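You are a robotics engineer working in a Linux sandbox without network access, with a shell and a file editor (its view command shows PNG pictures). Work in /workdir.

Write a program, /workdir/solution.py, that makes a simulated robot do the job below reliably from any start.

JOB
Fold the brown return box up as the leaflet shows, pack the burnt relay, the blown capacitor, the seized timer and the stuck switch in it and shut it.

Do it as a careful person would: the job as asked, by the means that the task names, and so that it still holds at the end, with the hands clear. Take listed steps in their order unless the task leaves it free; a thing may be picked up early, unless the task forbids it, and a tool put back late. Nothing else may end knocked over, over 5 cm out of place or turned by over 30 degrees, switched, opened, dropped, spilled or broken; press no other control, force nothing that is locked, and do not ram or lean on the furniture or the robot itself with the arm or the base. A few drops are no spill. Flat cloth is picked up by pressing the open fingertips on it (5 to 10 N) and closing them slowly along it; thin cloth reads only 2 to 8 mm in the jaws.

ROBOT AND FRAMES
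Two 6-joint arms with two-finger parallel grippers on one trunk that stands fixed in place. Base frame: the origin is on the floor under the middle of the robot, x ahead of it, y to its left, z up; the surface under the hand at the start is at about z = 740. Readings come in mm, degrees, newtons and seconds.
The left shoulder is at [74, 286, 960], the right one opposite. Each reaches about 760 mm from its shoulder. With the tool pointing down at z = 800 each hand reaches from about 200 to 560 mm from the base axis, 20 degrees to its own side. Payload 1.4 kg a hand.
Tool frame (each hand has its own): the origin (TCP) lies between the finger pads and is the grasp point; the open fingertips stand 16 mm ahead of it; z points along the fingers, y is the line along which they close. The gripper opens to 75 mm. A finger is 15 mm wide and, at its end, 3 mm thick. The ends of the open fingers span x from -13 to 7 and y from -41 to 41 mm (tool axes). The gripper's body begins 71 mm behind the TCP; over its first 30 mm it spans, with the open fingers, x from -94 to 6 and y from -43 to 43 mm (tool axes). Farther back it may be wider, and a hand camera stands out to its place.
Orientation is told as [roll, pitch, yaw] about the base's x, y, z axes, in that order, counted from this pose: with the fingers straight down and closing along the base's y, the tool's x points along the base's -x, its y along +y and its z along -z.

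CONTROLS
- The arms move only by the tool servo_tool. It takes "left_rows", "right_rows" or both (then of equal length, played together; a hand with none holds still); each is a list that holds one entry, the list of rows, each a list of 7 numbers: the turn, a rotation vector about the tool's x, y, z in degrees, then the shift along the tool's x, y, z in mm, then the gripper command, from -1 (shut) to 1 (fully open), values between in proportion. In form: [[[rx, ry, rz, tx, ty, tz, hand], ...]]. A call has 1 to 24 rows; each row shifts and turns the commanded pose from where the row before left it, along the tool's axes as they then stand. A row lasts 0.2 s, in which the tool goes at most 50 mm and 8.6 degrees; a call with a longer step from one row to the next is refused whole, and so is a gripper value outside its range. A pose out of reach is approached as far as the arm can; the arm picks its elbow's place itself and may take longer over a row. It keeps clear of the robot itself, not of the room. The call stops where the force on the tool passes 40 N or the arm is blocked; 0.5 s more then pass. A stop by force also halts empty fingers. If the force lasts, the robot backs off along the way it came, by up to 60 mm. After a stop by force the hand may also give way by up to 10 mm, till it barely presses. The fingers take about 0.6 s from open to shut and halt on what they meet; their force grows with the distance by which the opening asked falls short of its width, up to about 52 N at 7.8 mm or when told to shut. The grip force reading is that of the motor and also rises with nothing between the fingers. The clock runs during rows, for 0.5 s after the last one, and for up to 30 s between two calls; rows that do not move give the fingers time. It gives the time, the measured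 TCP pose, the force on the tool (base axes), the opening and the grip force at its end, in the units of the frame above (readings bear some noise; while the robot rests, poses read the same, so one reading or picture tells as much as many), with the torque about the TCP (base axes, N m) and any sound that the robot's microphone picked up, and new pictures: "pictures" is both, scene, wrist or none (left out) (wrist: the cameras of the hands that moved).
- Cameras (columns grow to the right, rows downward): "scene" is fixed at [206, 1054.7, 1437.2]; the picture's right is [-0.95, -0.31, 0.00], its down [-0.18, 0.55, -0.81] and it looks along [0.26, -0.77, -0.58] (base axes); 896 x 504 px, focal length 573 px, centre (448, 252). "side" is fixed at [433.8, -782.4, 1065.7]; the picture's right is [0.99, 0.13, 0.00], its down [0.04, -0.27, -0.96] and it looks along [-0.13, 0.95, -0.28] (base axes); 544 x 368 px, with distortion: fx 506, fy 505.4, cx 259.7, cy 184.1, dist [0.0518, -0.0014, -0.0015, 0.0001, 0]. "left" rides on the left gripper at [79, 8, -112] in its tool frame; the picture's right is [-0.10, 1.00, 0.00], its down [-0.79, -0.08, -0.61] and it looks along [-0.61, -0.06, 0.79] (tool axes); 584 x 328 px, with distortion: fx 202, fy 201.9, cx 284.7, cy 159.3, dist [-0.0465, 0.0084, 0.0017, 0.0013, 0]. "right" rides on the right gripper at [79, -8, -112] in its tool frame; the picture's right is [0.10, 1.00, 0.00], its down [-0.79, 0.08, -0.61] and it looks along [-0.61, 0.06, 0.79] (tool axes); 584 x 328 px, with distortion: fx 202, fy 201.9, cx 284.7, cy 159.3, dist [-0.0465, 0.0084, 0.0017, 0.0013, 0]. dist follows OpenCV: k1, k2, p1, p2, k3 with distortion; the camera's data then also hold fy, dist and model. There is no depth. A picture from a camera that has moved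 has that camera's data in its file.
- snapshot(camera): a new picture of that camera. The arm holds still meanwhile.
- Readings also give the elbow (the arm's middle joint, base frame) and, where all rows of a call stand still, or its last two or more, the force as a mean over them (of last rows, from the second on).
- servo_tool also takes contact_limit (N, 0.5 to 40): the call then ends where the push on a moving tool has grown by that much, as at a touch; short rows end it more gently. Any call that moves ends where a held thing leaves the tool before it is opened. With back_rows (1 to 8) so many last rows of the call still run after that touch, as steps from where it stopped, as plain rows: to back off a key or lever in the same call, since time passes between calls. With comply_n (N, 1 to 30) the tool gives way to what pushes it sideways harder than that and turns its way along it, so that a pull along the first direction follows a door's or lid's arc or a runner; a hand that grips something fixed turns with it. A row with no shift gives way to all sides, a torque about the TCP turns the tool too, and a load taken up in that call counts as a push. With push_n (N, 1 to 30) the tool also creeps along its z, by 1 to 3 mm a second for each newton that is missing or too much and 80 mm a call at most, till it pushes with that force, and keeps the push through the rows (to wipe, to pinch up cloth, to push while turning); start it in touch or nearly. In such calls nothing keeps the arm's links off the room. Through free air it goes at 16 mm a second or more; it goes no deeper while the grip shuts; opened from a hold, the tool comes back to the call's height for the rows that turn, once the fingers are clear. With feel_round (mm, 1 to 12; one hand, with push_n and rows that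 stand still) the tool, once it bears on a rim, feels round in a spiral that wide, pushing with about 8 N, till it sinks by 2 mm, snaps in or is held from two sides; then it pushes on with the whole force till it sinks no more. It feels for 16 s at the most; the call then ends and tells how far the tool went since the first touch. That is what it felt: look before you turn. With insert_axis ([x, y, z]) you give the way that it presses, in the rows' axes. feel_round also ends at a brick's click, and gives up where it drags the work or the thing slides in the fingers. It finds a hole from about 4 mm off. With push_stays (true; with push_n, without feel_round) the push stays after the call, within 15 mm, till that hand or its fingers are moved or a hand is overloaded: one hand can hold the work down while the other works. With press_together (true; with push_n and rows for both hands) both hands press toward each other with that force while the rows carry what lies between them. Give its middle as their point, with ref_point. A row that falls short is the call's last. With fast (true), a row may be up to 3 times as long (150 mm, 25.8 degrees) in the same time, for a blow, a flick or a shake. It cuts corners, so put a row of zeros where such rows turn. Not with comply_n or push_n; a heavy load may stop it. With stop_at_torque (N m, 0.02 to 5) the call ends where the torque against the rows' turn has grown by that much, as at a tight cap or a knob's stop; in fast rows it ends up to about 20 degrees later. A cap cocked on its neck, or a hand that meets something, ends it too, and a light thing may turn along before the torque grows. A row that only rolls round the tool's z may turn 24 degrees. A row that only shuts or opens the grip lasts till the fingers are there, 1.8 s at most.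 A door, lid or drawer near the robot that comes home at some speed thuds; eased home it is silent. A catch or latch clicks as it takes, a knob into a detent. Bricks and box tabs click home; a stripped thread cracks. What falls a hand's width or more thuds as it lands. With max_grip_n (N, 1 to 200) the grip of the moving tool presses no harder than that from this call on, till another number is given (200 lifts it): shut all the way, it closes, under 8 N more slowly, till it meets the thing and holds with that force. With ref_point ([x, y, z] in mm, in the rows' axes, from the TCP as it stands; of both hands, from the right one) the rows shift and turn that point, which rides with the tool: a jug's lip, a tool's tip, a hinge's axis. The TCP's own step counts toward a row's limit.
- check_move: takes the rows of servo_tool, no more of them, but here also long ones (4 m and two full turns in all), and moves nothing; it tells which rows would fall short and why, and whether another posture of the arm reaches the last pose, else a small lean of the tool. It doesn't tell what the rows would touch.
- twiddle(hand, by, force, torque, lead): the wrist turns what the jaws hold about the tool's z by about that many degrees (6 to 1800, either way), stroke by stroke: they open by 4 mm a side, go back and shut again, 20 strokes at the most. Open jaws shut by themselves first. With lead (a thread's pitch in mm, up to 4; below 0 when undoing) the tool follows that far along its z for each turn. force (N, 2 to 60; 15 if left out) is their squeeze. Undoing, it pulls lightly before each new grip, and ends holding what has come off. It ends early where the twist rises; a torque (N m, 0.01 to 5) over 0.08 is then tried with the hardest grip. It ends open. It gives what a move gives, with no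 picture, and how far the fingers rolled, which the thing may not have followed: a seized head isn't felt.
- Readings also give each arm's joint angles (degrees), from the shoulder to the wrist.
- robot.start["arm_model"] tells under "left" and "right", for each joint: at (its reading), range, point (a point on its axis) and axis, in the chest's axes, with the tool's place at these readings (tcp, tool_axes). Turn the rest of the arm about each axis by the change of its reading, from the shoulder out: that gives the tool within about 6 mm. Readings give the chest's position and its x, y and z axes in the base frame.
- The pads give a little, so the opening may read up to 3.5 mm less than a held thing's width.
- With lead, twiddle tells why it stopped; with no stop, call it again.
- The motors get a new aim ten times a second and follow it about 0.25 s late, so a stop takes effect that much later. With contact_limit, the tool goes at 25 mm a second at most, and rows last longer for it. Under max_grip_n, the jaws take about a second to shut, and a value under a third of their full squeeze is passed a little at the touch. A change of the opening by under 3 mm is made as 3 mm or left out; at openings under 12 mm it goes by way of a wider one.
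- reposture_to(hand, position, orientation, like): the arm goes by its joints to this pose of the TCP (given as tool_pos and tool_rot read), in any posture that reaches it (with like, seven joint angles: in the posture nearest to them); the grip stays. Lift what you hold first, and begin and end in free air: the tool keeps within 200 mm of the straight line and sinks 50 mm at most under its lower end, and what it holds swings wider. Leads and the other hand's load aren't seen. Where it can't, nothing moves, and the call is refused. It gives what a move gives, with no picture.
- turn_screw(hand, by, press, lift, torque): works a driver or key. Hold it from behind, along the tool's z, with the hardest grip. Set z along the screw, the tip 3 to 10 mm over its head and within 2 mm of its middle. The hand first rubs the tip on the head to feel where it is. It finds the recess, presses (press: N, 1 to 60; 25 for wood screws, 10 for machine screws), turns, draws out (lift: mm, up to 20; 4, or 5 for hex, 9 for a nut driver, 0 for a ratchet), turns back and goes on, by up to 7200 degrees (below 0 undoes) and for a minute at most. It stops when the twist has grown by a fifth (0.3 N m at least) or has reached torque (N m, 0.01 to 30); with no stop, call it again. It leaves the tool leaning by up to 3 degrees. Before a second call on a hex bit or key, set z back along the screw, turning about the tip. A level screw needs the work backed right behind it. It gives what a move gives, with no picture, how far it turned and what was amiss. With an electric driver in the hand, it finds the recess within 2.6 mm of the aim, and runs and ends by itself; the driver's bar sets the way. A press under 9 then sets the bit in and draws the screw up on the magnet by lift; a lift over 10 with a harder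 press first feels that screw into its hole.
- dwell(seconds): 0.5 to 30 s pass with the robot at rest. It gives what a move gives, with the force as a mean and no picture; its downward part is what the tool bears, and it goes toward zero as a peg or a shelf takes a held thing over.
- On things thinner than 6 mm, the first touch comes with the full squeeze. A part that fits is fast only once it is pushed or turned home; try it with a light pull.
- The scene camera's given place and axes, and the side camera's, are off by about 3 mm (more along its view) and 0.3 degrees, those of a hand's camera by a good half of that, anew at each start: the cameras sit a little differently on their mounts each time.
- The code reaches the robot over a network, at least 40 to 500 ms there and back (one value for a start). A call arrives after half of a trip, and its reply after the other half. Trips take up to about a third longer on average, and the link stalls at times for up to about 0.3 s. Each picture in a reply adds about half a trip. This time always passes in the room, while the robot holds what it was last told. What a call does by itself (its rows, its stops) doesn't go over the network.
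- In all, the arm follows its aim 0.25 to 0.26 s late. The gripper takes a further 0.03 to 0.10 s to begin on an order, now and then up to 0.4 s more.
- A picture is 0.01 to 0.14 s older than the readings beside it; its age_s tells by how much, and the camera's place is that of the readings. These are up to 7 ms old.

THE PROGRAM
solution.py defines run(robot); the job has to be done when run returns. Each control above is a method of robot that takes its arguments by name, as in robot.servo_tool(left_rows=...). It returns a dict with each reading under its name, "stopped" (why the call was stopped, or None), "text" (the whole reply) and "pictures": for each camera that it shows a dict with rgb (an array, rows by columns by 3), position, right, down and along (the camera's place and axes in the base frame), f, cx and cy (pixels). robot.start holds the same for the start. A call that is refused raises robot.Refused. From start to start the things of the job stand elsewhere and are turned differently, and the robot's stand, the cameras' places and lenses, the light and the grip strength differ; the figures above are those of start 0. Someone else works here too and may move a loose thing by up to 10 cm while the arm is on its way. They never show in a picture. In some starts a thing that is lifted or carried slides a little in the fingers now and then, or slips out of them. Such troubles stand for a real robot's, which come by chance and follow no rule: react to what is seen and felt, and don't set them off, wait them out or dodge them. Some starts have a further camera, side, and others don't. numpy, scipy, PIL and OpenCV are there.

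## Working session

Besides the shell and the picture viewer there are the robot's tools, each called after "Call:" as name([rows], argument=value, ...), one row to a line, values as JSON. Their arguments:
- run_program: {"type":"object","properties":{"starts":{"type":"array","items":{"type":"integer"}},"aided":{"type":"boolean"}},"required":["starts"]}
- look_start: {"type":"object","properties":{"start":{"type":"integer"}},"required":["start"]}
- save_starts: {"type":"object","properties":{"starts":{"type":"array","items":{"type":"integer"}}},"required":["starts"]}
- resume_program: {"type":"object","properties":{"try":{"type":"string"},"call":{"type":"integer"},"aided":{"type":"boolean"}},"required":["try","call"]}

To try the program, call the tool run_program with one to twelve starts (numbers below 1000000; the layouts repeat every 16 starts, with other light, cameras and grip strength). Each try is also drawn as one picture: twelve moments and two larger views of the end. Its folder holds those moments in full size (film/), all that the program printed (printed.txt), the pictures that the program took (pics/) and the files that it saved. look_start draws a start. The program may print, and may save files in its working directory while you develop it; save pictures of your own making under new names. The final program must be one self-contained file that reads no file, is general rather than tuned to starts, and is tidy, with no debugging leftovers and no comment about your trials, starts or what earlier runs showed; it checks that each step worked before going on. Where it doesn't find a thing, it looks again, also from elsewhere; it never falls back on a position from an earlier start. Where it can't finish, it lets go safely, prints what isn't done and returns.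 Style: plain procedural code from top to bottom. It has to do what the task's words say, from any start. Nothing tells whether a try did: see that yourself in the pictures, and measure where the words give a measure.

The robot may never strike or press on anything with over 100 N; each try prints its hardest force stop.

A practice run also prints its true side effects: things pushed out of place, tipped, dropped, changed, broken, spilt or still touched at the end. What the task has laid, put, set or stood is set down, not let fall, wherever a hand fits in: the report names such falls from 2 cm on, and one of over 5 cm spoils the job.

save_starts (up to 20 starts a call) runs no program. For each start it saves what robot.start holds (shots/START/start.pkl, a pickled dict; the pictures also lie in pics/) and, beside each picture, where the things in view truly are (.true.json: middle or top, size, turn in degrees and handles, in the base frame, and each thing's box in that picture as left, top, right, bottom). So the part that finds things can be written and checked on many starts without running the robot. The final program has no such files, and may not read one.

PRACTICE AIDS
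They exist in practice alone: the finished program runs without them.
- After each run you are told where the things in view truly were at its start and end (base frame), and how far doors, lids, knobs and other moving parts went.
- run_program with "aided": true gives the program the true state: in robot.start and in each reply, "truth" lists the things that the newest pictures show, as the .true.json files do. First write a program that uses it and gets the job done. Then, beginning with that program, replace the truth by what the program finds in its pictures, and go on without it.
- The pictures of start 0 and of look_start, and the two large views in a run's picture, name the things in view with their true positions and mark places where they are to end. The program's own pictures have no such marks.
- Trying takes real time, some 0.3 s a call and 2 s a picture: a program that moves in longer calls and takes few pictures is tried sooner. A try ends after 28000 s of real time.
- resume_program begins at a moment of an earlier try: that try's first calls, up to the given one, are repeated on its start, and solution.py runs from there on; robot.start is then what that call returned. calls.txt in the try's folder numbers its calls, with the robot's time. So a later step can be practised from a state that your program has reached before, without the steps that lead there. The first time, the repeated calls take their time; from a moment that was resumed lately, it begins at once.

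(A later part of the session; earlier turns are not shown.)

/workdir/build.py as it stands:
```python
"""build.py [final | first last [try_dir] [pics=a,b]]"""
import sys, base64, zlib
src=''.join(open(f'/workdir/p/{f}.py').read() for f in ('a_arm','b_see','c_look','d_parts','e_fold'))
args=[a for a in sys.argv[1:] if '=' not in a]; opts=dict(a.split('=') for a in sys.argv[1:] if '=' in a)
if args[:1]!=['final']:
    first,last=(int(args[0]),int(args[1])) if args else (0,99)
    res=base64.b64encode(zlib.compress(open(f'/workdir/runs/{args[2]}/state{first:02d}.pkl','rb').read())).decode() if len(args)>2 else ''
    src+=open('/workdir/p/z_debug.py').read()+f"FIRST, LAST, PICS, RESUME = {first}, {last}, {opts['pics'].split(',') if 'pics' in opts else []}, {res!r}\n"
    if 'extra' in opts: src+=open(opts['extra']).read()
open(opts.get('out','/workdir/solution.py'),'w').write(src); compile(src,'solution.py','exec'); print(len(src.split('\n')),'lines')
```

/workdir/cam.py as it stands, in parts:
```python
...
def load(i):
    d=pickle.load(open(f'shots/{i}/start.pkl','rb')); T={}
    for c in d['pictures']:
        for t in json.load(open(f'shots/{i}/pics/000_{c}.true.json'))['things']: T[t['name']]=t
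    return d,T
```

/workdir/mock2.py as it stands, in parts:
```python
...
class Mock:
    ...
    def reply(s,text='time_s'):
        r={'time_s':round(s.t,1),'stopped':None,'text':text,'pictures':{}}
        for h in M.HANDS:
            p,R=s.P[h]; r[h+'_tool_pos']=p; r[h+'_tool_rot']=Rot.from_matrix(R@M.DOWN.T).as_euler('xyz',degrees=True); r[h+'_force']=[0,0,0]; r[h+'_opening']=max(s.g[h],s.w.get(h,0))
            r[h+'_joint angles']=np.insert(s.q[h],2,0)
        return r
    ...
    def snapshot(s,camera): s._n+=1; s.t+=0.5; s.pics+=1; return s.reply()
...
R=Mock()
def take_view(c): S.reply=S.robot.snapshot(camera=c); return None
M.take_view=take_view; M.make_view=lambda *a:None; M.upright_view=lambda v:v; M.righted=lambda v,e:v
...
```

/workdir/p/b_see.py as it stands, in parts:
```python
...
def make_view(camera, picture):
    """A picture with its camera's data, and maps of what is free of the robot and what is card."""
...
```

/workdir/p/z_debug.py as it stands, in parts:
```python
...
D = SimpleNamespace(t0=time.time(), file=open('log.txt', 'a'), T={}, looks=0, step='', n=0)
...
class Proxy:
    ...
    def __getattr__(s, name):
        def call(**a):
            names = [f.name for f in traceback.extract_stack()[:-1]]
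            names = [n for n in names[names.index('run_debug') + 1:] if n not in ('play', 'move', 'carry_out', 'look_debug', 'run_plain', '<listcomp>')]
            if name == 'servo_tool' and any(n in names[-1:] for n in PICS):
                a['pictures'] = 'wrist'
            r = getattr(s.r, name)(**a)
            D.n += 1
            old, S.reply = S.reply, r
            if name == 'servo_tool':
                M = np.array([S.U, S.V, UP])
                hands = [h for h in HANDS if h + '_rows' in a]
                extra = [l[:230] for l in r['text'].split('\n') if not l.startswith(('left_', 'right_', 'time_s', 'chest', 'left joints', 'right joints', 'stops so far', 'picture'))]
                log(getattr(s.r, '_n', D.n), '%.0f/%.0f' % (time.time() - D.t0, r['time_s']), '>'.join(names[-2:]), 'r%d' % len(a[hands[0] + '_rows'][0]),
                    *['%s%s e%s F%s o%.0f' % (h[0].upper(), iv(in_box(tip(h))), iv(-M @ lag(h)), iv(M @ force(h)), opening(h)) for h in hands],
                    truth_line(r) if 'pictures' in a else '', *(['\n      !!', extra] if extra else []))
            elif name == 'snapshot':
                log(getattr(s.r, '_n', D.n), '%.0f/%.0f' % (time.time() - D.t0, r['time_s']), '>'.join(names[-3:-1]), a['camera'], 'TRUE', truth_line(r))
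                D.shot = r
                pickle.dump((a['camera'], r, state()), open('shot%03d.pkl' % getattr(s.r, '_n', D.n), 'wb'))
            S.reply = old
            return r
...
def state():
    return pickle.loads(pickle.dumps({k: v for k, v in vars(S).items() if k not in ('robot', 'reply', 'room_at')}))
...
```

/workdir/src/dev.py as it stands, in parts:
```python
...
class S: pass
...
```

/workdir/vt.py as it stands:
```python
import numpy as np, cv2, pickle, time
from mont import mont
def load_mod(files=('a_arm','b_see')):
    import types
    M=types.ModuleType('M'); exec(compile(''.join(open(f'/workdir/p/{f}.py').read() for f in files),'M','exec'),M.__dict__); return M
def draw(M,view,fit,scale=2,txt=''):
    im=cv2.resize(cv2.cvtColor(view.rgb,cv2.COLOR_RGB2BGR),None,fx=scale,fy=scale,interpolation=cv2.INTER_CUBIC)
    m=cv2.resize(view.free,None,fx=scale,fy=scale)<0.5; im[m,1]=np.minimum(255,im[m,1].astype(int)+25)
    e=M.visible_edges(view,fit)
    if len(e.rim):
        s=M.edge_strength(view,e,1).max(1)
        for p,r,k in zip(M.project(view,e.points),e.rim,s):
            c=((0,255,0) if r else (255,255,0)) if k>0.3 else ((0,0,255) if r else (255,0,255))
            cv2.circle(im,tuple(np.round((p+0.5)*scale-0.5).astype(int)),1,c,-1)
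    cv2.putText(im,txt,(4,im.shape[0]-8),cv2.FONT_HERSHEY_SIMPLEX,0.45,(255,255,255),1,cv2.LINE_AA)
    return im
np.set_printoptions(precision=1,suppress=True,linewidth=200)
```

Call:
run_program(starts=[97,101,104,111], aided=true)

```text
start 97: the program ran to its end; ended at 9 s after 3 calls; force stops 0; side effects: none; picture: runs/047_start97/film.png
truly, at the start (base frame, mm): brown return box middle [501.0, 103.0, 741.0], turned 3.0 degrees; burnt relay middle [472.0, -161.0, 750.0], turned 86.0 degrees; brown return box inside top [501.0, 104.0, 743.0], turned 3.0 degrees; blown capacitor middle [412.0, -331.0, 750.0], turned -109.0 degrees; seized timer middle [698.0, -195.0, 751.0], turned 71.0 degrees; stuck switch middle [430.0, -251.0, 750.0], turned 54.0 degrees; brown return box left side middle [385.0, 97.0, 741.0], turned to 0.0 degrees (shut 90.0, open 0.0); brown return box left front ear middle [390.0, -10.0, 741.0], turned to -0.0 degrees (shut 90.0, open 0.0); brown return box left back ear middle [381.0, 203.0, 741.0], turned to 0.0 degrees (shut 90.0, open 0.0); brown return box front wall middle [506.0, -3.0, 741.0], turned to -0.0 degrees (shut 90.0, open 0.0); brown return box wall top middle [507.0, -31.0, 741.0], turned to -0.0 degrees (shut 90.0, open 0.0); brown return box inner wall middle [509.0, -59.0, 741.0], turned to 0.0 degrees (shut 90.0, open 0.0); brown return box back wall middle [496.0, 209.0, 741.0], turned to -0.0 degrees (shut 90.0, open 0.0); brown return box left lid wing middle [386.0, 308.0, 741.0], turned to 0.0 degrees (shut 90.0, open 0.0); brown return box lid middle [492.0, 310.0, 741.0], turned to 0.0 degrees (shut 90.0, open 0.0); brown return box right side middle [617.0, 108.0, 741.0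], turned to 0.0 degrees (shut 90.0, open 0.0)
truly, at the end (base frame, mm): brown return box middle [501.0, 103.0, 741.0], turned 3.0 degrees; burnt relay middle [472.0, -161.0, 750.0], turned 86.0 degrees; brown return box inside top [501.0, 104.0, 743.0], turned 3.0 degrees; blown capacitor middle [412.0, -331.0, 750.0], turned -109.0 degrees; seized timer middle [698.0, -195.0, 751.0], turned 71.0 degrees; stuck switch middle [430.0, -251.0, 750.0], turned 54.0 degrees; brown return box inner wall middle [509.0, -59.0, 741.0], turned to 0.0 degrees (shut 90.0, open 0.0); brown return box wall top middle [507.0, -31.0, 741.0], turned to -0.0 degrees (shut 90.0, open 0.0); brown return box right front ear middle [622.0, 1.0, 741.0], turned to -0.0 degrees (shut 90.0, open 0.0); brown return box front wall middle [506.0, -3.0, 741.0], turned to -0.0 degrees (shut 90.0, open 0.0); brown return box left lid wing middle [386.0, 308.0, 741.0], turned to 0.0 degrees (shut 90.0, open 0.0); brown return box left front ear middle [390.0, -10.0, 741.0], turned to -0.0 degrees (shut 90.0, open 0.0); brown return box right side middle [617.0, 108.0, 741.0], turned to 0.0 degrees (shut 90.0, open 0.0); brown return box left back ear middle [381.0, 203.0, 741.0], turned to 0.0 degrees (shut 90.0, open 0.0); brown return box lid flap middle [487.0, 406.0, 741.0], turned to 0.0 degrees (shut 90.0, open 0.0); brown return box lid middle [492.0, 310.0, 741.0], turned to 0.0 degrees (shut 90.0, open 0.0)
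truly, parts that move: brown return box left side turns from 90 (shut) to 0 (open) degrees: 0 at the start, 0 to 0 on the way, 0 at the end; brown return box left front ear turns from 90 (shut) to 0 (open) degrees: -0 at the start, -0 to -0 on the way, -0 at the end; brown return box left back ear turns from 90 (shut) to 0 (open) degrees: 0 at the start, 0 to 0 on the way, 0 at the end; brown return box front wall turns from 90 (shut) to 0 (open) degrees: -0 at the start, -0 to -0 on the way, -0 at the end; brown return box wall top turns from 90 (shut) to 0 (open) degrees: -0 at the start, -0 to -0 on the way, -0 at the end; brown return box inner wall turns from 90 (shut) to 0 (open) degrees: 0 at the start, 0 to 0 on the way, 0 at the end; brown return box back wall turns from 90 (shut) to 0 (open) degrees: -0 at the start, -0 to -0 on the way, -0 at the end; brown return box left lid wing turns from 90 (shut) to 0 (open) degrees: 0 at the start, 0 to 0 on the way, 0 at the end
e "solution.py", line 1649, in carry_out
    step(*arguments)
    ~~~~^^^^^^^^^^^^
  File "solution.py", line 1076, in clear_table
    park_parts()
    ~~~~~~~~~~^^
  File "solution.py", line 928, in park_parts
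    seen = [part for part in inspect(S.spots.pop(0)) if apart(part.place, S.parked) > 35]
                             ~~~~~~~^^^^^^^^^^^^^^^^
  File "solution.py", line 828, in inspect
    return parts_near(take_view(hand), place)
                      ~~~~~~~~~^^^^^^
  File "solution.py", line 460, in take_view
    S.reply = S.robot.snapshot(camera=camera)
              ~~~~~~~~~~~~~~~~^^^^^^^^^^^^^^^
  File "solution.py", line 1707, in call
    log(getattr(s.r, '_n', D.n), '%.0f/%.0f' % (time.time() - D.t0, r['time_s']), '>'.join(names[-3:-1]), a['camera'], 'TRUE', truth_line(r))
                                                                    ~^^^^^^^^^^
KeyError: 'time_s'

 real 23

start 101: the program ran to its end; ended at 10 s after 3 calls; force stops 0; side effects: none; picture: runs/047_start101/film.png
truly, at the start (base frame, mm): brown return box middle [414.0, 271.0, 741.0], turned 53.0 degrees; burnt relay middle [537.0, -138.0, 750.0], turned -152.0 degrees; brown return box inside top [413.0, 272.0, 743.0], turned 53.0 degrees; blown capacitor middle [316.0, -166.0, 750.0], turned 126.0 degrees; seized timer middle [339.0, 56.0, 751.0], turned 178.0 degrees; stuck switch middle [296.0, -6.0, 750.0], turned -161.0 degrees; brown return box left side middle [345.0, 177.0, 741.0], turned to 0.0 degrees (shut 90.0, open 0.0); brown return box left front ear middle [431.0, 114.0, 741.0], turned to -0.0 degrees (shut 90.0, open 0.0); brown return box front wall middle [500.0, 208.0, 741.0], turned to -0.0 degrees (shut 90.0, open 0.0); brown return box left back ear middle [260.0, 241.0, 741.0], turned to 0.0 degrees (shut 90.0, open 0.0); brown return box back wall middle [329.0, 334.0, 741.0], turned to -0.0 degrees (shut 90.0, open 0.0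); brown return box wall top middle [522.0, 191.0, 741.0], turned to -0.0 degrees (shut 90.0, open 0.0); brown return box inner wall middle [544.0, 175.0, 741.0], turned to 0.0 degrees (shut 90.0, open 0.0); brown return box right side middle [483.0, 364.0, 741.0], turned to 0.0 degrees (shut 90.0, open 0.0); brown return box right front ear middle [570.0, 300.0, 741.0], turned to -0.0 degrees (shut 90.0, open 0.0); brown return box right back ear middle [398.0, 427.0, 741.0], turned to 0.0 degrees (shut 90.0, open 0.0)
truly, at the end (base frame, mm): brown return box middle [414.0, 271.0, 741.0], turned 53.0 degrees; burnt relay middle [537.0, -138.0, 750.0], turned -152.0 degrees; brown return box inside top [413.0, 272.0, 743.0], turned 53.0 degrees; blown capacitor middle [316.0, -166.0, 750.0], turned 126.0 degrees; seized timer middle [339.0, 56.0, 751.0], turned 178.0 degrees; stuck switch middle [296.0, -6.0, 750.0], turned -161.0 degrees; brown return box lid middle [248.0, 394.0, 741.0], turned to 0.0 degrees (shut 90.0, open 0.0); brown return box lid flap middle [170.0, 452.0, 741.0], turned to 0.0 degrees (shut 90.0, open 0.0); brown return box left front ear middle [431.0, 114.0, 741.0], turned to -0.0 degrees (shut 90.0, open 0.0); brown return box right lid wing middle [308.0, 481.0, 741.0], turned to 0.0 degrees (shut 90.0, open 0.0); brown return box left lid wing middle [182.0, 311.0, 741.0], turned to 0.0 degrees (shut 90.0, open 0.0); brown return box left side middle [345.0, 177.0, 741.0], turned to 0.0 degrees (shut 90.0, open 0.0); brown return box back wall middle [329.0, 334.0, 741.0], turned to -0.0 degrees (shut 90.0, open 0.0); brown return box right back ear middle [398.0, 427.0, 741.0], turned to 0.0 degrees (shut 90.0, open 0.0); brown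 return box left back ear middle [260.0, 241.0, 741.0], turned to 0.0 degrees (shut 90.0, open 0.0); brown return box front wall middle [500.0, 208.0, 741.0], turned to -0.0 degrees (shut 90.0, open 0.0)
truly, parts that move: brown return box left side turns from 90 (shut) to 0 (open) degrees: 0 at the start, 0 to 0 on the way, 0 at the end; brown return box left front ear turns from 90 (shut) to 0 (open) degrees: -0 at the start, -0 to -0 on the way, -0 at the end; brown return box front wall turns from 90 (shut) to 0 (open) degrees: -0 at the start, -0 to -0 on the way, -0 at the end; brown return box left back ear turns from 90 (shut) to 0 (open) degrees: 0 at the start, 0 to 0 on the way, 0 at the end; brown return box back wall turns from 90 (shut) to 0 (open) degrees: -0 at the start, -0 to -0 on the way, -0 at the end; brown return box wall top turns from 90 (shut) to 0 (open) degrees: -0 at the start, -0 to -0 on the way, -0 at the end; brown return box inner wall turns from 90 (shut) to 0 (open) degrees: 0 at the start, 0 to 0 on the way, 0 at the end; brown return box right side turns from 90 (shut) to 0 (open) degrees: 0 at the start, 0 to 0 on the way, 0 at the end
e "solution.py", line 1649, in carry_out
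    step(*arguments)
    ~~~~^^^^^^^^^^^^
  File "solution.py", line 1076, in clear_table
    park_parts()
    ~~~~~~~~~~^^
  File "solution.py", line 928, in park_parts
    seen = [part for part in inspect(S.spots.pop(0)) if apart(part.place, S.parked) > 35]
                             ~~~~~~~^^^^^^^^^^^^^^^^
  File "solution.py", line 828, in inspect
    return parts_near(take_view(hand), place)
                      ~~~~~~~~~^^^^^^
  File "solution.py", line 460, in take_view
    S.reply = S.robot.snapshot(camera=camera)
              ~~~~~~~~~~~~~~~~^^^^^^^^^^^^^^^
  File "solution.py", line 1707, in call
    log(getattr(s.r, '_n', D.n), '%.0f/%.0f' % (time.time() - D.t0, r['time_s']), '>'.join(names[-3:-1]), a['camera'], 'TRUE', truth_line(r))
                                                                    ~^^^^^^^^^^
KeyError: 'time_s'

 real 24

start 104: the program ran to its end; ended at 7 s after 3 calls; force stops 0; side effects: none; picture: runs/047_start104/film.png
truly, at the start (base frame, mm): brown return box middle [312.0, 97.0, 741.0], turned -94.0 degrees; burnt relay middle [457.0, -112.0, 750.0], turned 40.0 degrees; brown return box inside top [314.0, 97.0, 743.0], turned -94.0 degrees; blown capacitor middle [372.0, -146.0, 750.0], turned 150.0 degrees; seized timer middle [378.0, -219.0, 751.0], turned -89.0 degrees; stuck switch middle [259.0, -134.0, 750.0], turned 139.0 degrees; brown return box back wall middle [418.0, 89.0, 741.0], turned to -0.0 degrees (shut 90.0, open 0.0); brown return box right side middle [303.0, -18.0, 741.0], turned to 0.0 degrees (shut 90.0, open 0.0); brown return box front wall middle [206.0, 106.0, 741.0], turned to -0.0 degrees (shut 90.0, open 0.0); brown return box left side middle [321.0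, 213.0, 741.0], turned to 0.0 degrees (shut 90.0, open 0.0); brown return box wall top middle [178.0, 108.0, 741.0], turned to -0.0 degrees (shut 90.0, open 0.0); brown return box right back ear middle [409.0, -26.0, 741.0], turned to 0.0 degrees (shut 90.0, open 0.0); brown return box left back ear middle [426.0, 205.0, 741.0], turned to 0.0 degrees (shut 90.0, open 0.0); brown return box right front ear middle [196.0, -10.0, 741.0], turned to -0.0 degrees (shut 90.0, open 0.0); brown return box left front ear middle [214.0, 221.0, 741.0], turned to -0.0 degrees (shut 90.0, open 0.0); brown return box inner wall middle [151.0, 110.0, 741.0], turned to -0.0 degrees (shut 90.0, open 0.0)
truly, at the end (base frame, mm): brown return box middle [312.0, 97.0, 741.0], turned -94.0 degrees; burnt relay middle [457.0, -112.0, 750.0], turned 40.0 degrees; brown return box inside top [314.0, 97.0, 743.0], turned -94.0 degrees; blown capacitor middle [372.0, -146.0, 750.0], turned 150.0 degrees; seized timer middle [378.0, -219.0, 751.0], turned -89.0 degrees; stuck switch middle [259.0, -134.0, 750.0], turned 139.0 degrees; brown return box right side middle [303.0, -18.0, 741.0], turned to 0.0 degrees (shut 90.0, open 0.0); brown return box right front ear middle [196.0, -10.0, 741.0], turned to -0.0 degrees (shut 90.0, open 0.0); brown return box right back ear middle [409.0, -26.0, 741.0], turned to 0.0 degrees (shut 90.0, open 0.0); brown return box front wall middle [206.0, 106.0, 741.0], turned to -0.0 degrees (shut 90.0, open 0.0); brown return box wall top middle [178.0, 108.0, 741.0], turned to -0.0 degrees (shut 90.0, open 0.0); brown return box left front ear middle [214.0, 221.0, 741.0], turned to -0.0 degrees (shut 90.0, open 0.0); brown return box inner wall middle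 [151.0, 110.0, 741.0], turned to -0.0 degrees (shut 90.0, open 0.0); brown return box back wall middle [418.0, 89.0, 741.0], turned to -0.0 degrees (shut 90.0, open 0.0); brown return box right lid wing middle [514.0, -24.0, 741.0], turned to 0.0 degrees (shut 90.0, open 0.0); brown return box left side middle [321.0, 213.0, 741.0], turned to 0.0 degrees (shut 90.0, open 0.0)
truly, parts that move: brown return box back wall turns from 90 (shut) to 0 (open) degrees: -0 at the start, -0 to -0 on the way, -0 at the end; brown return box right side turns from 90 (shut) to 0 (open) degrees: 0 at the start, 0 to 0 on the way, 0 at the end; brown return box front wall turns from 90 (shut) to 0 (open) degrees: -0 at the start, -0 to -0 on the way, -0 at the end; brown return box left side turns from 90 (shut) to 0 (open) degrees: 0 at the start, 0 to 0 on the way, 0 at the end; brown return box wall top turns from 90 (shut) to 0 (open) degrees: -0 at the start, -0 to -0 on the way, -0 at the end; brown return box right back ear turns from 90 (shut) to 0 (open) degrees: 0 at the start, 0 to 0 on the way, 0 at the end; brown return box left back ear turns from 90 (shut) to 0 (open) degrees: 0 at the start, 0 to 0 on the way, 0 at the end; brown return box right front ear turns from 90 (shut) to 0 (open) degrees: -0 at the start, -0 to -0 on the way, -0 at the end
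e "solution.py", line 1649, in carry_out
    step(*arguments)
    ~~~~^^^^^^^^^^^^
  File "solution.py", line 1076, in clear_table
    park_parts()
    ~~~~~~~~~~^^
  File "solution.py", line 928, in park_parts
    seen = [part for part in inspect(S.spots.pop(0)) if apart(part.place, S.parked) > 35]
                             ~~~~~~~^^^^^^^^^^^^^^^^
  File "solution.py", line 828, in inspect
    return parts_near(take_view(hand), place)
                      ~~~~~~~~~^^^^^^
  File "solution.py", line 460, in take_view
    S.reply = S.robot.snapshot(camera=camera)
              ~~~~~~~~~~~~~~~~^^^^^^^^^^^^^^^
  File "solution.py", line 1707, in call
    log(getattr(s.r, '_n', D.n), '%.0f/%.0f' % (time.time() - D.t0, r['time_s']), '>'.join(names[-3:-1]), a['camera'], 'TRUE', truth_line(r))
                                                                    ~^^^^^^^^^^
KeyError: 'time_s'

 real 17

start 111: the program ran to its end; ended at 10 s after 3 calls; force stops 0; side effects: none; picture: runs/047_start111/film.png
truly, at the start (base frame, mm): brown return box middle [451.0, 243.0, 741.0], turned -77.0 degrees; burnt relay middle [502.0, -34.0, 750.0], turned 93.0 degrees; brown return box inside top [453.0, 244.0, 743.0], turned -77.0 degrees; blown capacitor middle [693.0, 48.0, 750.0], turned 150.0 degrees; seized timer middle [594.0, -156.0, 751.0], turned -165.0 degrees; stuck switch middle [411.0, -137.0, 750.0], turned -16.0 degrees; brown return box wall top middle [320.0, 214.0, 741.0], turned to -0.0 degrees (shut 90.0, open 0.0); brown return box front wall middle [348.0, 220.0, 741.0], turned to -0.0 degrees (shut 90.0, open 0.0); brown return box inner wall middle [294.0, 208.0, 741.0], turned to -0.0 degrees (shut 90.0, open 0.0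); brown return box right front ear middle [372.0, 107.0, 741.0], turned to -0.0 degrees (shut 90.0, open 0.0); brown return box left front ear middle [321.0, 333.0, 741.0], turned to -0.0 degrees (shut 90.0, open 0.0); brown return box right side middle [477.0, 130.0, 741.0], turned to 0.0 degrees (shut 90.0, open 0.0); brown return box left side middle [426.0, 357.0, 741.0], turned to 0.0 degrees (shut 90.0, open 0.0); brown return box back wall middle [555.0, 267.0, 741.0], turned to -0.0 degrees (shut 90.0, open 0.0); brown return box right back ear middle [580.0, 154.0, 741.0], turned to 0.0 degrees (shut 90.0, open 0.0); brown return box left back ear middle [529.0, 380.0, 741.0], turned to 0.0 degrees (shut 90.0, open 0.0)
truly, at the end (base frame, mm): brown return box middle [451.0, 243.0, 741.0], turned -77.0 degrees; burnt relay middle [502.0, -34.0, 750.0], turned 93.0 degrees; brown return box inside top [453.0, 244.0, 743.0], turned -77.0 degrees; blown capacitor middle [693.0, 48.0, 750.0], turned 150.0 degrees; seized timer middle [594.0, -156.0, 751.0], turned -165.0 degrees; stuck switch middle [411.0, -137.0, 750.0], turned -16.0 degrees; brown return box left front ear middle [321.0, 333.0, 741.0], turned to -0.0 degrees (shut 90.0, open 0.0); brown return box right front ear middle [372.0, 107.0, 741.0], turned to -0.0 degrees (shut 90.0, open 0.0); brown return box left side middle [426.0, 357.0, 741.0], turned to 0.0 degrees (shut 90.0, open 0.0); brown return box inner wall middle [294.0, 208.0, 741.0], turned to -0.0 degrees (shut 90.0, open 0.0); brown return box wall top middle [320.0, 214.0, 741.0], turned to -0.0 degrees (shut 90.0, open 0.0); brown return box right side middle [477.0, 130.0, 741.0], turned to 0.0 degrees (shut 90.0, open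 0.0); brown return box front wall middle [348.0, 220.0, 741.0], turned to -0.0 degrees (shut 90.0, open 0.0); brown return box right back ear middle [580.0, 154.0, 741.0], turned to 0.0 degrees (shut 90.0, open 0.0); brown return box left back ear middle [529.0, 380.0, 741.0], turned to 0.0 degrees (shut 90.0, open 0.0); brown return box back wall middle [555.0, 267.0, 741.0], turned to -0.0 degrees (shut 90.0, open 0.0)
truly, parts that move: brown return box wall top turns from 90 (shut) to 0 (open) degrees: -0 at the start, -0 to -0 on the way, -0 at the end; brown return box front wall turns from 90 (shut) to 0 (open) degrees: -0 at the start, -0 to -0 on the way, -0 at the end; brown return box inner wall turns from 90 (shut) to 0 (open) degrees: -0 at the start, -0 to -0 on the way, -0 at the end; brown return box right front ear turns from 90 (shut) to 0 (open) degrees: -0 at the start, -0 to -0 on the way, -0 at the end; brown return box left front ear turns from 90 (shut) to 0 (open) degrees: -0 at the start, -0 to -0 on the way, -0 at the end; brown return box right side turns from 90 (shut) to 0 (open) degrees: 0 at the start, 0 to 0 on the way, 0 at the end; brown return box left side turns from 90 (shut) to 0 (open) degrees: 0 at the start, 0 to 0 on the way, 0 at the end; brown return box back wall turns from 90 (shut) to 0 (open) degrees: -0 at the start, -0 to -0 on the way, -0 at the end
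e "solution.py", line 1649, in carry_out
    step(*arguments)
    ~~~~^^^^^^^^^^^^
  File "solution.py", line 1076, in clear_table
    park_parts()
    ~~~~~~~~~~^^
  File "solution.py", line 928, in park_parts
    seen = [part for part in inspect(S.spots.pop(0)) if apart(part.place, S.parked) > 35]
                             ~~~~~~~^^^^^^^^^^^^^^^^
  File "solution.py", line 828, in inspect
    return parts_near(take_view(hand), place)
                      ~~~~~~~~~^^^^^^
  File "solution.py", line 460, in take_view
    S.reply = S.robot.snapshot(camera=camera)
              ~~~~~~~~~~~~~~~~^^^^^^^^^^^^^^^
  File "solution.py", line 1707, in call
    log(getattr(s.r, '_n', D.n), '%.0f/%.0f' % (time.time() - D.t0, r['time_s']), '>'.join(names[-3:-1]), a['camera'], 'TRUE', truth_line(r))
                                                                    ~^^^^^^^^^^
KeyError: 'time_s'

 real 26
```

```bash
cd /workdir && python3 - <<'EOF'
s=open('p/b_see.py').read()
s=s.replace("""    S.reply = S.robot.snapshot(camera=camera)
    return make_view(camera, S.reply['pictures'][camera])""","""    return make_view(camera, S.robot.snapshot(camera=camera)['pictures'][camera])""")
open('p/b_see.py','w').write(s)
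s=open('p/z_debug.py').read()
s=s.replace("""'%.0f/%.0f' % (time.time() - D.t0, r['time_s']), '>'.join(names[-3:-1])""","""'   ', '>'.join(names[-3:-1])""")
s=s.replace("pickle.dump((a['camera'], r, state())","pickle.dump((a['camera'], {**old, **r}, state())")
open('p/z_debug.py','w').write(s)
s=open('mock2.py').read()
s=s.replace("def take_view(c): S.reply=S.robot.snapshot(camera=c); return None","def take_view(c): S.robot.snapshot(camera=c); return None")
open('mock2.py','w').write(s)
EOF
cat runs/047_start104/log.txt | cut -c1-250; cat runs/047_start104/calls.txt; grep -n "snapshot" src/dev.py | head; python3 build.py 0 99
```

```text
===== 0 clear the table after call 1
        LOCATE scene True  box(311,84,741,-5) err[-0. -0. -0.]
        SPOTS (262,-133) (367,-207) (376,-137) (454,-125) (385,-256) | TRUE rel(457,-112,750,40,0) cap(372,-146,750,150,0) tim(378,-219,751,-89,0) swi(259,-134,750,139,0)
2 11/5 rest>go r12 L(-327,-122,190) e(0,2,1) F(0,1,1) o0 
3 15/7 inspect>go r6 R(219,-30,96) e(-1,0,1) F(0,1,1) o75 
##### e "solution.py", line 1649, in carry_out
    step(*arguments)
    ~~~~^^^^^^^^^^^^
  File "solution.py", line 1076, in clear_table
    park_parts()
    ~~~~~~~~~~^^
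  File "solution.py", line 928, in park_parts
    seen = [part for part in inspect(S.spots.pop(0)) if apart(part.place, S.parked) > 35]
                             ~~~~~~~^^^^^^^^^^^^^^^^
  File "solution.py", line 828, in inspect
    return parts_near(take_view(hand), place)
                      ~~~~~~~~~^^^^^^
  File "solution.py", line 460, in take_view
    S.reply = S.robot.snapshot(camera=camera)
              ~~~~~~~~~~~~~~~~^^^^^^^^^^^^^^^
  File "solution.py", line 1707, in call
    log(getattr(s.r, '_n', D.n), '%.0f/%.0f' % (time.time() - D.t0, r['time_s']), '>'.join(names[-3:-1]), a['camera'], 'TRUE', truth_line(r))
                                                                    ~^^^^^^^^^^
KeyError: 'time_s'

#####  real 17
1 4.9 s servo_tool
2 6.7 s servo_tool
3 6.8 s snapshot
61:    r=S.robot.snapshot(camera=c); take(r); return r
1778 lines
```

Call:
run_program(starts=[104], aided=true)

```text
start 104: the program ran to its end; ended at 300 s after 199 calls; force stops 0; side effects: none; picture: runs/048_start104/film.png
truly, at the start (base frame, mm): brown return box middle [312.0, 97.0, 741.0], turned -94.0 degrees; burnt relay middle [457.0, -112.0, 750.0], turned 40.0 degrees; brown return box inside top [314.0, 97.0, 743.0], turned -94.0 degrees; blown capacitor middle [372.0, -146.0, 750.0], turned 150.0 degrees; seized timer middle [378.0, -219.0, 751.0], turned -89.0 degrees; stuck switch middle [259.0, -134.0, 750.0], turned 139.0 degrees; brown return box back wall middle [418.0, 89.0, 741.0], turned to -0.0 degrees (shut 90.0, open 0.0); brown return box right side middle [303.0, -18.0, 741.0], turned to 0.0 degrees (shut 90.0, open 0.0); brown return box front wall middle [206.0, 106.0, 741.0], turned to -0.0 degrees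 (shut 90.0, open 0.0); brown return box left side middle [321.0, 213.0, 741.0], turned to 0.0 degrees (shut 90.0, open 0.0); brown return box wall top middle [178.0, 108.0, 741.0], turned to -0.0 degrees (shut 90.0, open 0.0); brown return box right back ear middle [409.0, -26.0, 741.0], turned to 0.0 degrees (shut 90.0, open 0.0); brown return box left back ear middle [426.0, 205.0, 741.0], turned to 0.0 degrees (shut 90.0, open 0.0); brown return box right front ear middle [196.0, -10.0, 741.0], turned to -0.0 degrees (shut 90.0, open 0.0); brown return box left front ear middle [214.0, 221.0, 741.0], turned to -0.0 degrees (shut 90.0, open 0.0); brown return box inner wall middle [151.0, 110.0, 741.0], turned to -0.0 degrees (shut 90.0, open 0.0)
truly, at the end (base frame, mm): brown return box middle [312.0, 97.0, 741.0], turned -94.0 degrees; burnt relay middle [540.0, -331.0, 750.0], turned -3.0 degrees; brown return box inside top [314.0, 97.0, 743.0], turned -94.0 degrees; blown capacitor middle [620.0, -261.0, 750.0], turned 176.0 degrees; seized timer middle [619.0, -332.0, 751.0], turned -4.0 degrees; stuck switch middle [178.0, -185.0, 750.0], turned 137.0 degrees
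truly, parts that move: brown return box back wall turns from 90 (shut) to 0 (open) degrees: -0 at the start, -0 to -0 on the way, -0 at the end; brown return box right side turns from 90 (shut) to 0 (open) degrees: 0 at the start, 0 to 0 on the way, 0 at the end; brown return box front wall turns from 90 (shut) to 0 (open) degrees: -0 at the start, -0 to -0 on the way, -0 at the end; brown return box left side turns from 90 (shut) to 0 (open) degrees: 0 at the start, 0 to 0 on the way, 0 at the end; brown return box wall top turns from 90 (shut) to 0 (open) degrees: -0 at the start, -0 to -0 on the way, -0 at the end; brown return box right back ear turns from 90 (shut) to 0 (open) degrees: 0 at the start, 0 to 0 on the way, 0 at the end; brown return box left back ear turns from 90 (shut) to 0 (open) degrees: 0 at the start, 0 to 0 on the way, 0 at the end; brown return box right front ear turns from 90 (shut) to 0 (open) degrees: -0 at the start, -0 to -0 on the way, -0 at the end
Trouble when trying to clear the table: only 3 of the parts were found.
Trouble when trying to clear the table: the left hand was stopped on its way.
Trouble when trying to clear the table: the left hand was stopped on its way.
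Trouble when trying to clear the table: the left hand was stopped on its way.
The hands could not be drawn back: the left hand was stopped on its way.
Not done: clear the table, raise the left side, raise the right side, fold in the right front ear, fold in the right back ear, fold in the left front ear, fold in the left back ear, fold the front wall, bend the back wall, fold the right wing, fold the left wing, fold the flap, raise the back wall, pack the parts, shut the lid.
0:1/298s FAILED  real 798
```

```bash
cd /workdir && sed 's/ | TRUE.*swi/ | swi/' runs/048_start104/log.txt | cut -c1-200 | head -110
```

```text
===== 0 clear the table after call 1
        LOCATE scene True  box(311,84,741,-5) err[-0. -0. -0.]
        SPOTS (262,-133) (367,-207) (376,-137) (454,-125) (385,-256) | swi(259,-134,750,139,0)
2 12/5 rest>go r12 L(-326,-122,190) e(1,2,1) F(-0,1,1) o0 
3 17/6 inspect>go r6 R(219,-31,96) e(-1,-0,1) F(1,1,1) o75 
4     park_parts>inspect right TRUE  box(312,97,741,-4 t0)
        PARTS swi(262,-126,143,13) tim(383,-204,278,13) | swi(259,-134,750,139,0)
5 30/11 take_part>go r17 R(210,-34,47) e(-1,1,2) F(-0,-2,1) o75 
6     park_parts>take_part right TRUE  box(312,97,741,-4 t0)
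        PARTS swi(228,-149,142,13) | swi(217,-160,750,137,0)
7 41/16 inspect>go r19 R(212,-30,96) e(-1,1,2) F(-0,1,1) o75 
8     park_parts>inspect right TRUE  box(312,97,741,-4 t0)
        PARTS tim(383,-204,277,13) | swi(178,-185,750,137,0)
9 54/20 take_part>go r17 R(283,97,47) e(-2,1,2) F(1,-1,-1) o75 
10     park_parts>take_part right TRUE  box(312,97,741,-4 t0)
        PARTS tim(376,-216,274,11) | swi(178,-185,750,137,0)
11 59/22 park_parts>take_part r5 R(299,90,1) e(-1,1,4) F(-0,-1,4) o72 
12 67/25 take_part>grip r1 R(300,87,1) e(-0,-2,4) F(-1,0,3) o44 
13 72/26 park_parts>take_part r3 R(298,87,41) e(1,-3,-4) F(1,-1,-1) o44 
14 87/30 put_down>go r18 R(389,343,29) e(-2,-2,2) F(-1,2,-1) o44 
15 92/32 park_parts>put_down r4 R(390,349,4) e(-3,2,8) F(0,0,1) o44 
16 95/32 put_down>settle r1 R(391,351,4) e(-3,8,12) F(-0,1,4) o44 
17 100/34 put_down>release r5 R(388,349,60) e(-3,-2,-4) F(0,-2,-1) o60 
18 109/38 inspect>go r17 R(214,82,93) e(-1,-1,-1) F(0,1,1) o75 
19     park_parts>inspect right TRUE  box(312,97,741,-4 t0)
        PARTS cap(374,-138,153,7) rel(459,-97,49,8) | swi(178,-185,750,137,0)
20 119/41 take_part>go r10 R(216,86,48) e(-2,1,2) F(0,-1,1) o75 
21     park_parts>take_part right TRUE  box(312,97,741,-4 t0)
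        PARTS cap(373,-141,154,5) | swi(178,-185,750,137,0)
22 124/43 park_parts>take_part r4 R(221,83,2) e(-1,-0,5) F(-2,-0,5) o60 
23 131/46 take_part>grip r1 R(220,83,2) e(-2,-0,5) F(-0,-1,5) o34 
24 136/47 park_parts>take_part r3 R(222,81,42) e(2,-3,-3) F(-1,1,-1) o34 
25 147/50 put_down>go r12 R(315,339,27) e(-3,-0,-0) F(0,-0,0) o34 
26 151/51 park_parts>put_down r4 R(319,342,3) e(-2,3,6) F(-0,-2,1) o34 
27 155/52 put_down>settle r1 R(318,343,4) e(-2,7,10) F(0,1,4) o34 
28 159/54 put_down>release r5 R(315,342,58) e(-4,-1,-5) F(1,-5,-0) o50 
29 165/56 inspect>go r10 R(169,163,93) e(1,0,-1) F(-1,2,0) o75 
30     park_parts>inspect right TRUE  box(312,97,741,-4 t0)
        PARTS cap(458,-108,44,8) | swi(178,-185,750,137,0)
31 171/58 take_part>go r3 R(175,163,42) e(-1,-1,-2) F(-2,4,-0) o75 
32     park_parts>take_part right TRUE  box(312,97,741,-4 t0)
        PARTS rel(462,-104,45,8) | swi(178,-185,750,137,0)
33 176/60 park_parts>take_part r4 R(172,169,2) e(-2,1,5) F(-1,3,1) o60 
34 178/61 take_part>settle r1 R(171,168,1) e(-2,2,7) F(-0,-0,3) o60 
35 185/64 take_part>grip r1 R(171,169,1) e(-3,2,7) F(-1,0,4) o32 
36 190/65 park_parts>take_part r3 R(173,165,40) e(1,-3,-5) F(2,-3,0) o32 
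37 201/68 put_down>go r12 R(396,274,31) e(-1,1,5) F(0,-3,-0) o32 
38 205/69 park_parts>put_down r3 R(396,273,1) e(-2,0,4) F(0,1,3) o32 
39 210/71 put_down>release r5 R(394,272,56) e(-2,-1,-5) F(0,0,-0) o48 
40 215/73 inspect>go r9 R(331,102,94) e(-1,1,-0) F(1,1,0) o74 
41     park_parts>inspect right TRUE  box(312,97,741,-4 t0)
        PARTS | swi(178,-185,750,137,0)
42 223/77 survey>go_both r10 L(-67,-17,210) e(-2,-0,1) F(-0,0,-0) o74 R(232,9,209) e(-1,1,-0) F(0,-0,-1) o74 
43     park_parts>survey left TRUE  box(312,97,741,-4 t0)
44     park_parts>survey right TRUE  box(312,97,741,-4 t0)
45     park_parts>survey scene TRUE  box(312,97,741,-4 t0)
46 235/80 rest>go r9 L(-326,-122,188) e(1,2,-1) F(-1,1,-0) o0 
        SPOTS (179,-186) (621,-352) | swi(178,-185,750,137,0)
47 241/82 inspect>go r8 R(215,-42,95) e(-1,1,1) F(-0,0,1) o74 
48     park_parts>inspect right TRUE  box(312,97,741,-4 t0)
        PARTS | swi(178,-185,750,137,0)
49 251/86 survey>go_both r16 L(-56,92,210) e(-1,-2,0) F(-2,-4,-2) o75 R(204,116,210) e(-1,0,1) F(1,-2,-1) o74 
50     park_parts>survey left TRUE  box(312,97,741,-4 t0)
51     park_parts>survey right TRUE  box(312,97,741,-4 t0)
52     park_parts>survey scene TRUE  box(312,97,741,-4 t0)
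53 263/90 rest>go r15 L(-327,-122,190) e(0,3,0) F(-0,2,0) o0 
        SPOTS (531,-356) (611,-343) (626,-266) | swi(178,-185,750,137,0)
54 269/93 survey>go_both r10 L(-254,-23,209) e(1,-0,-0) F(-0,-1,-0) o74 R(421,36,209) e(-1,2,-0) F(-0,2,0) o74 
55     park_parts>survey left TRUE  box(312,97,741,-4 t0)
56     park_parts>survey right TRUE  box(312,97,741,-4 t0)
57     park_parts>survey scene TRUE  box(312,97,741,-4 t0)
58 280/96 rest>go r5 L(-327,-122,189) e(1,2,0) F(-1,2,0) o0 
        SPOTS (621,-280) (525,-352) (202,-477) (610,-342) | swi(178,-185,750,137,0)
59 287/99 inspect>go r13 R(582,-10,98) e(0,2,3) F(0,0,1) o74 
60     park_parts>inspect right TRUE  box(312,97,741,-4 t0)
        PARTS | swi(178,-185,750,137,0)
61 296/103 survey>go_both r14 L(-64,-18,210) e(1,-1,1) F(-1,-1,-1) o75 R(236,10,208) e(2,1,-1) F(1,-2,-0) o74 
62     park_parts>survey left TRUE  box(312,97,741,-4 t0)
63     park_parts>survey right TRUE  box(312,97,741,-4 t0)
64     park_parts>survey scene TRUE  box(312,97,741,-4 t0)
65 307/106 rest>go r9 L(-325,-123,190) e(2,1,1) F(-0,0,0) o0 
        SPOTS (179,-187) (204,-478) (624,-355) (604,-467) | swi(178,-185,750,137,0)
66 313/108 inspect>go r8 R(215,-42,96) e(-1,2,1) F(1,1,0) o74 
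67     park_parts>inspect right TRUE  box(312,97,741,-4 t0)
        PARTS | swi(178,-185,750,137,0)
68 326/114 inspect>go r24 R(520,329,98) e(-2,0,4) F(0,-1,0) o74 
69     park_parts>inspect right TRUE  box(312,97,741,-4 t0)
        PARTS tim(614,-334,5,13) | swi(178,-185,750,137,0)
70 335/117 inspect>go r13 R(580,-10,93) e(-1,3,-1) F(2,1,0) o74 
71     park_parts>inspect right TRUE  box(312,97,741,-4 t0)
        PARTS | swi(178,-185,750,137,0)
72 346/122 survey>go_both r18 L(-54,92,211) e(0,-2,2) F(-1,-2,-1) o75 R(206,118,212) e(2,2,2) F(-1,2,-0) o74 
73     park_parts>survey left TRUE  box(312,97,741,-4 t0)
74     park_parts>survey right TRUE  box(312,97,741,-4 t0)
75     park_parts>survey scene TRUE  box(312,97,741,-4 t0)
76 360/126 rest>go r15 L(-327,-124,190) e(-0,1,1) F(-1,1,2) o0 
        SPOTS (264,-477) (612,-367) (627,-266) | swi(178,-185,750,137,0)
77 370/131 inspect>go r19 R(564,3,96) e(1,3,2) F(-1,-0,-1) o74 
78     park_parts>inspect right TRUE  box(312,97,741,-4 t0)
        PARTS | swi(178,-185,750,137,0)
79 380/134 survey>go_both r13 L(-254,-23,209) e(1,-0,0) F(-1,-1,-1) o75 R(423,36,210) e(1,1,0) F(-0,-1,-1) o74 
80     park_parts>survey left TRUE  box(312,97,741,-4 t0)
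81     park_parts>survey right TRUE  box(312,97,741,-4 t0)
82     park_parts>survey scene TRUE  box(312,97,741,-4 t0)
83 389/136 rest>go r5 L(-327,-123,189) e(0,1,0) F(-1,2,0) o0 
        SPOTS (621,-280) (525,-352) (200,-477) (609,-341) | swi(178,-185,750,137,0)
84 396/140 inspect>go r13 R(584,-10,98) e(1,3,4) F(-0,-0,1) o74 
85     park_parts>inspect right TRUE  box(312,97,741,-4 t0)
        PARTS | swi(178,-185,750,137,0)
86 405/143 survey>go_both r14 L(-67,-18,209) e(-2,-1,0) F(-0,-0,-1) o75 R(234,11,210) e(1,2,0) F(0,-1,-1) o74 
```

```bash
cd /workdir && cat mont.py; cat > sv.py <<'EOF'
"""sv.py try n n n ... : montage of saved shots with the fit that followed"""
import sys,glob
from vt import *
M=load_mod(('a_arm','b_see','c_look','d_parts','e_fold')); S=M.S
ims=[]
for n in sys.argv[2:]:
    d=sys.argv[1]
    if ':' in n: d,n=n.split(':')
    cam,r,st=pickle.load(open(f'runs/{d}/shot{int(n):03d}.pkl','rb'))
    im=cv2.cvtColor(r['pictures'][cam]['rgb'],cv2.COLOR_RGB2BGR); im=cv2.resize(im,(584,328))
    cv2.putText(im,f'{d[-8:]} {n} {cam}',(4,320),cv2.FONT_HERSHEY_SIMPLEX,0.5,(255,255,255),1,cv2.LINE_AA); ims.append(im)
while len(ims)%2: ims.append(ims[0]*0)
cv2.imwrite('v/sv.png',np.vstack([np.hstack(ims[i:i+2]) for i in range(0,len(ims),2)]))
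EOF
python3 sv.py 048_start104 8 48 44 45; grep -n -B1 -A3 "!!" runs/048_start104/log.txt | cut -c1-260 | head -30
```

```text
import sys, cv2, numpy as np
def mont(files, out, cols, scale=1.0, labels=None):
    ims=[cv2.imread(f) if isinstance(f,str) else f for f in files]
    ims=[cv2.resize(i,None,fx=scale,fy=scale,interpolation=cv2.INTER_AREA if scale<1 else cv2.INTER_CUBIC) for i in ims]
    h=max(i.shape[0] for i in ims); w=max(i.shape[1] for i in ims)
    rows=(len(ims)+cols-1)//cols
    M=np.zeros((rows*h,cols*w,3),np.uint8)
    for k,i in enumerate(ims):
        r,c=divmod(k,cols); M[r*h:r*h+i.shape[0],c*w:c*w+i.shape[1]]=i
        t=labels[k] if labels else (files[k].split('/')[-1] if isinstance(files[k],str) else str(k))
        cv2.putText(M,str(t),(c*w+4,r*h+16),cv2.FONT_HERSHEY_SIMPLEX,0.5,(0,255,255),1,cv2.LINE_AA)
    cv2.imwrite(out,M)
if __name__=='__main__':
    mont(sys.argv[4:],sys.argv[1],int(sys.argv[2]),float(sys.argv[3]))
257-192 775/290 survey>go_both r17 L(-305,-67,214) e(-248,-156,4) F(-1,-3,-2) o0 R(515,335,164) e(314,219,-46) F(0,-1,-1) o75  
258:      !! ["right hand out of reach, approached as far as the arm can: row 3 (row 3: the arm can't take that pose from this posture; short by 30.0 mm and 0.0 degrees)"]
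259-193 778/291 go_both>go r1 L(-306,-66,215) e(-248,-156,5) F(0,-1,-0) o75 
260-194 780/292 go_both>go r1 L(-306,-66,215) e(-248,-156,5) F(-0,-1,-1) o75 
261-##### Trouble when trying to clear the table: the left hand was stopped on its way.
```

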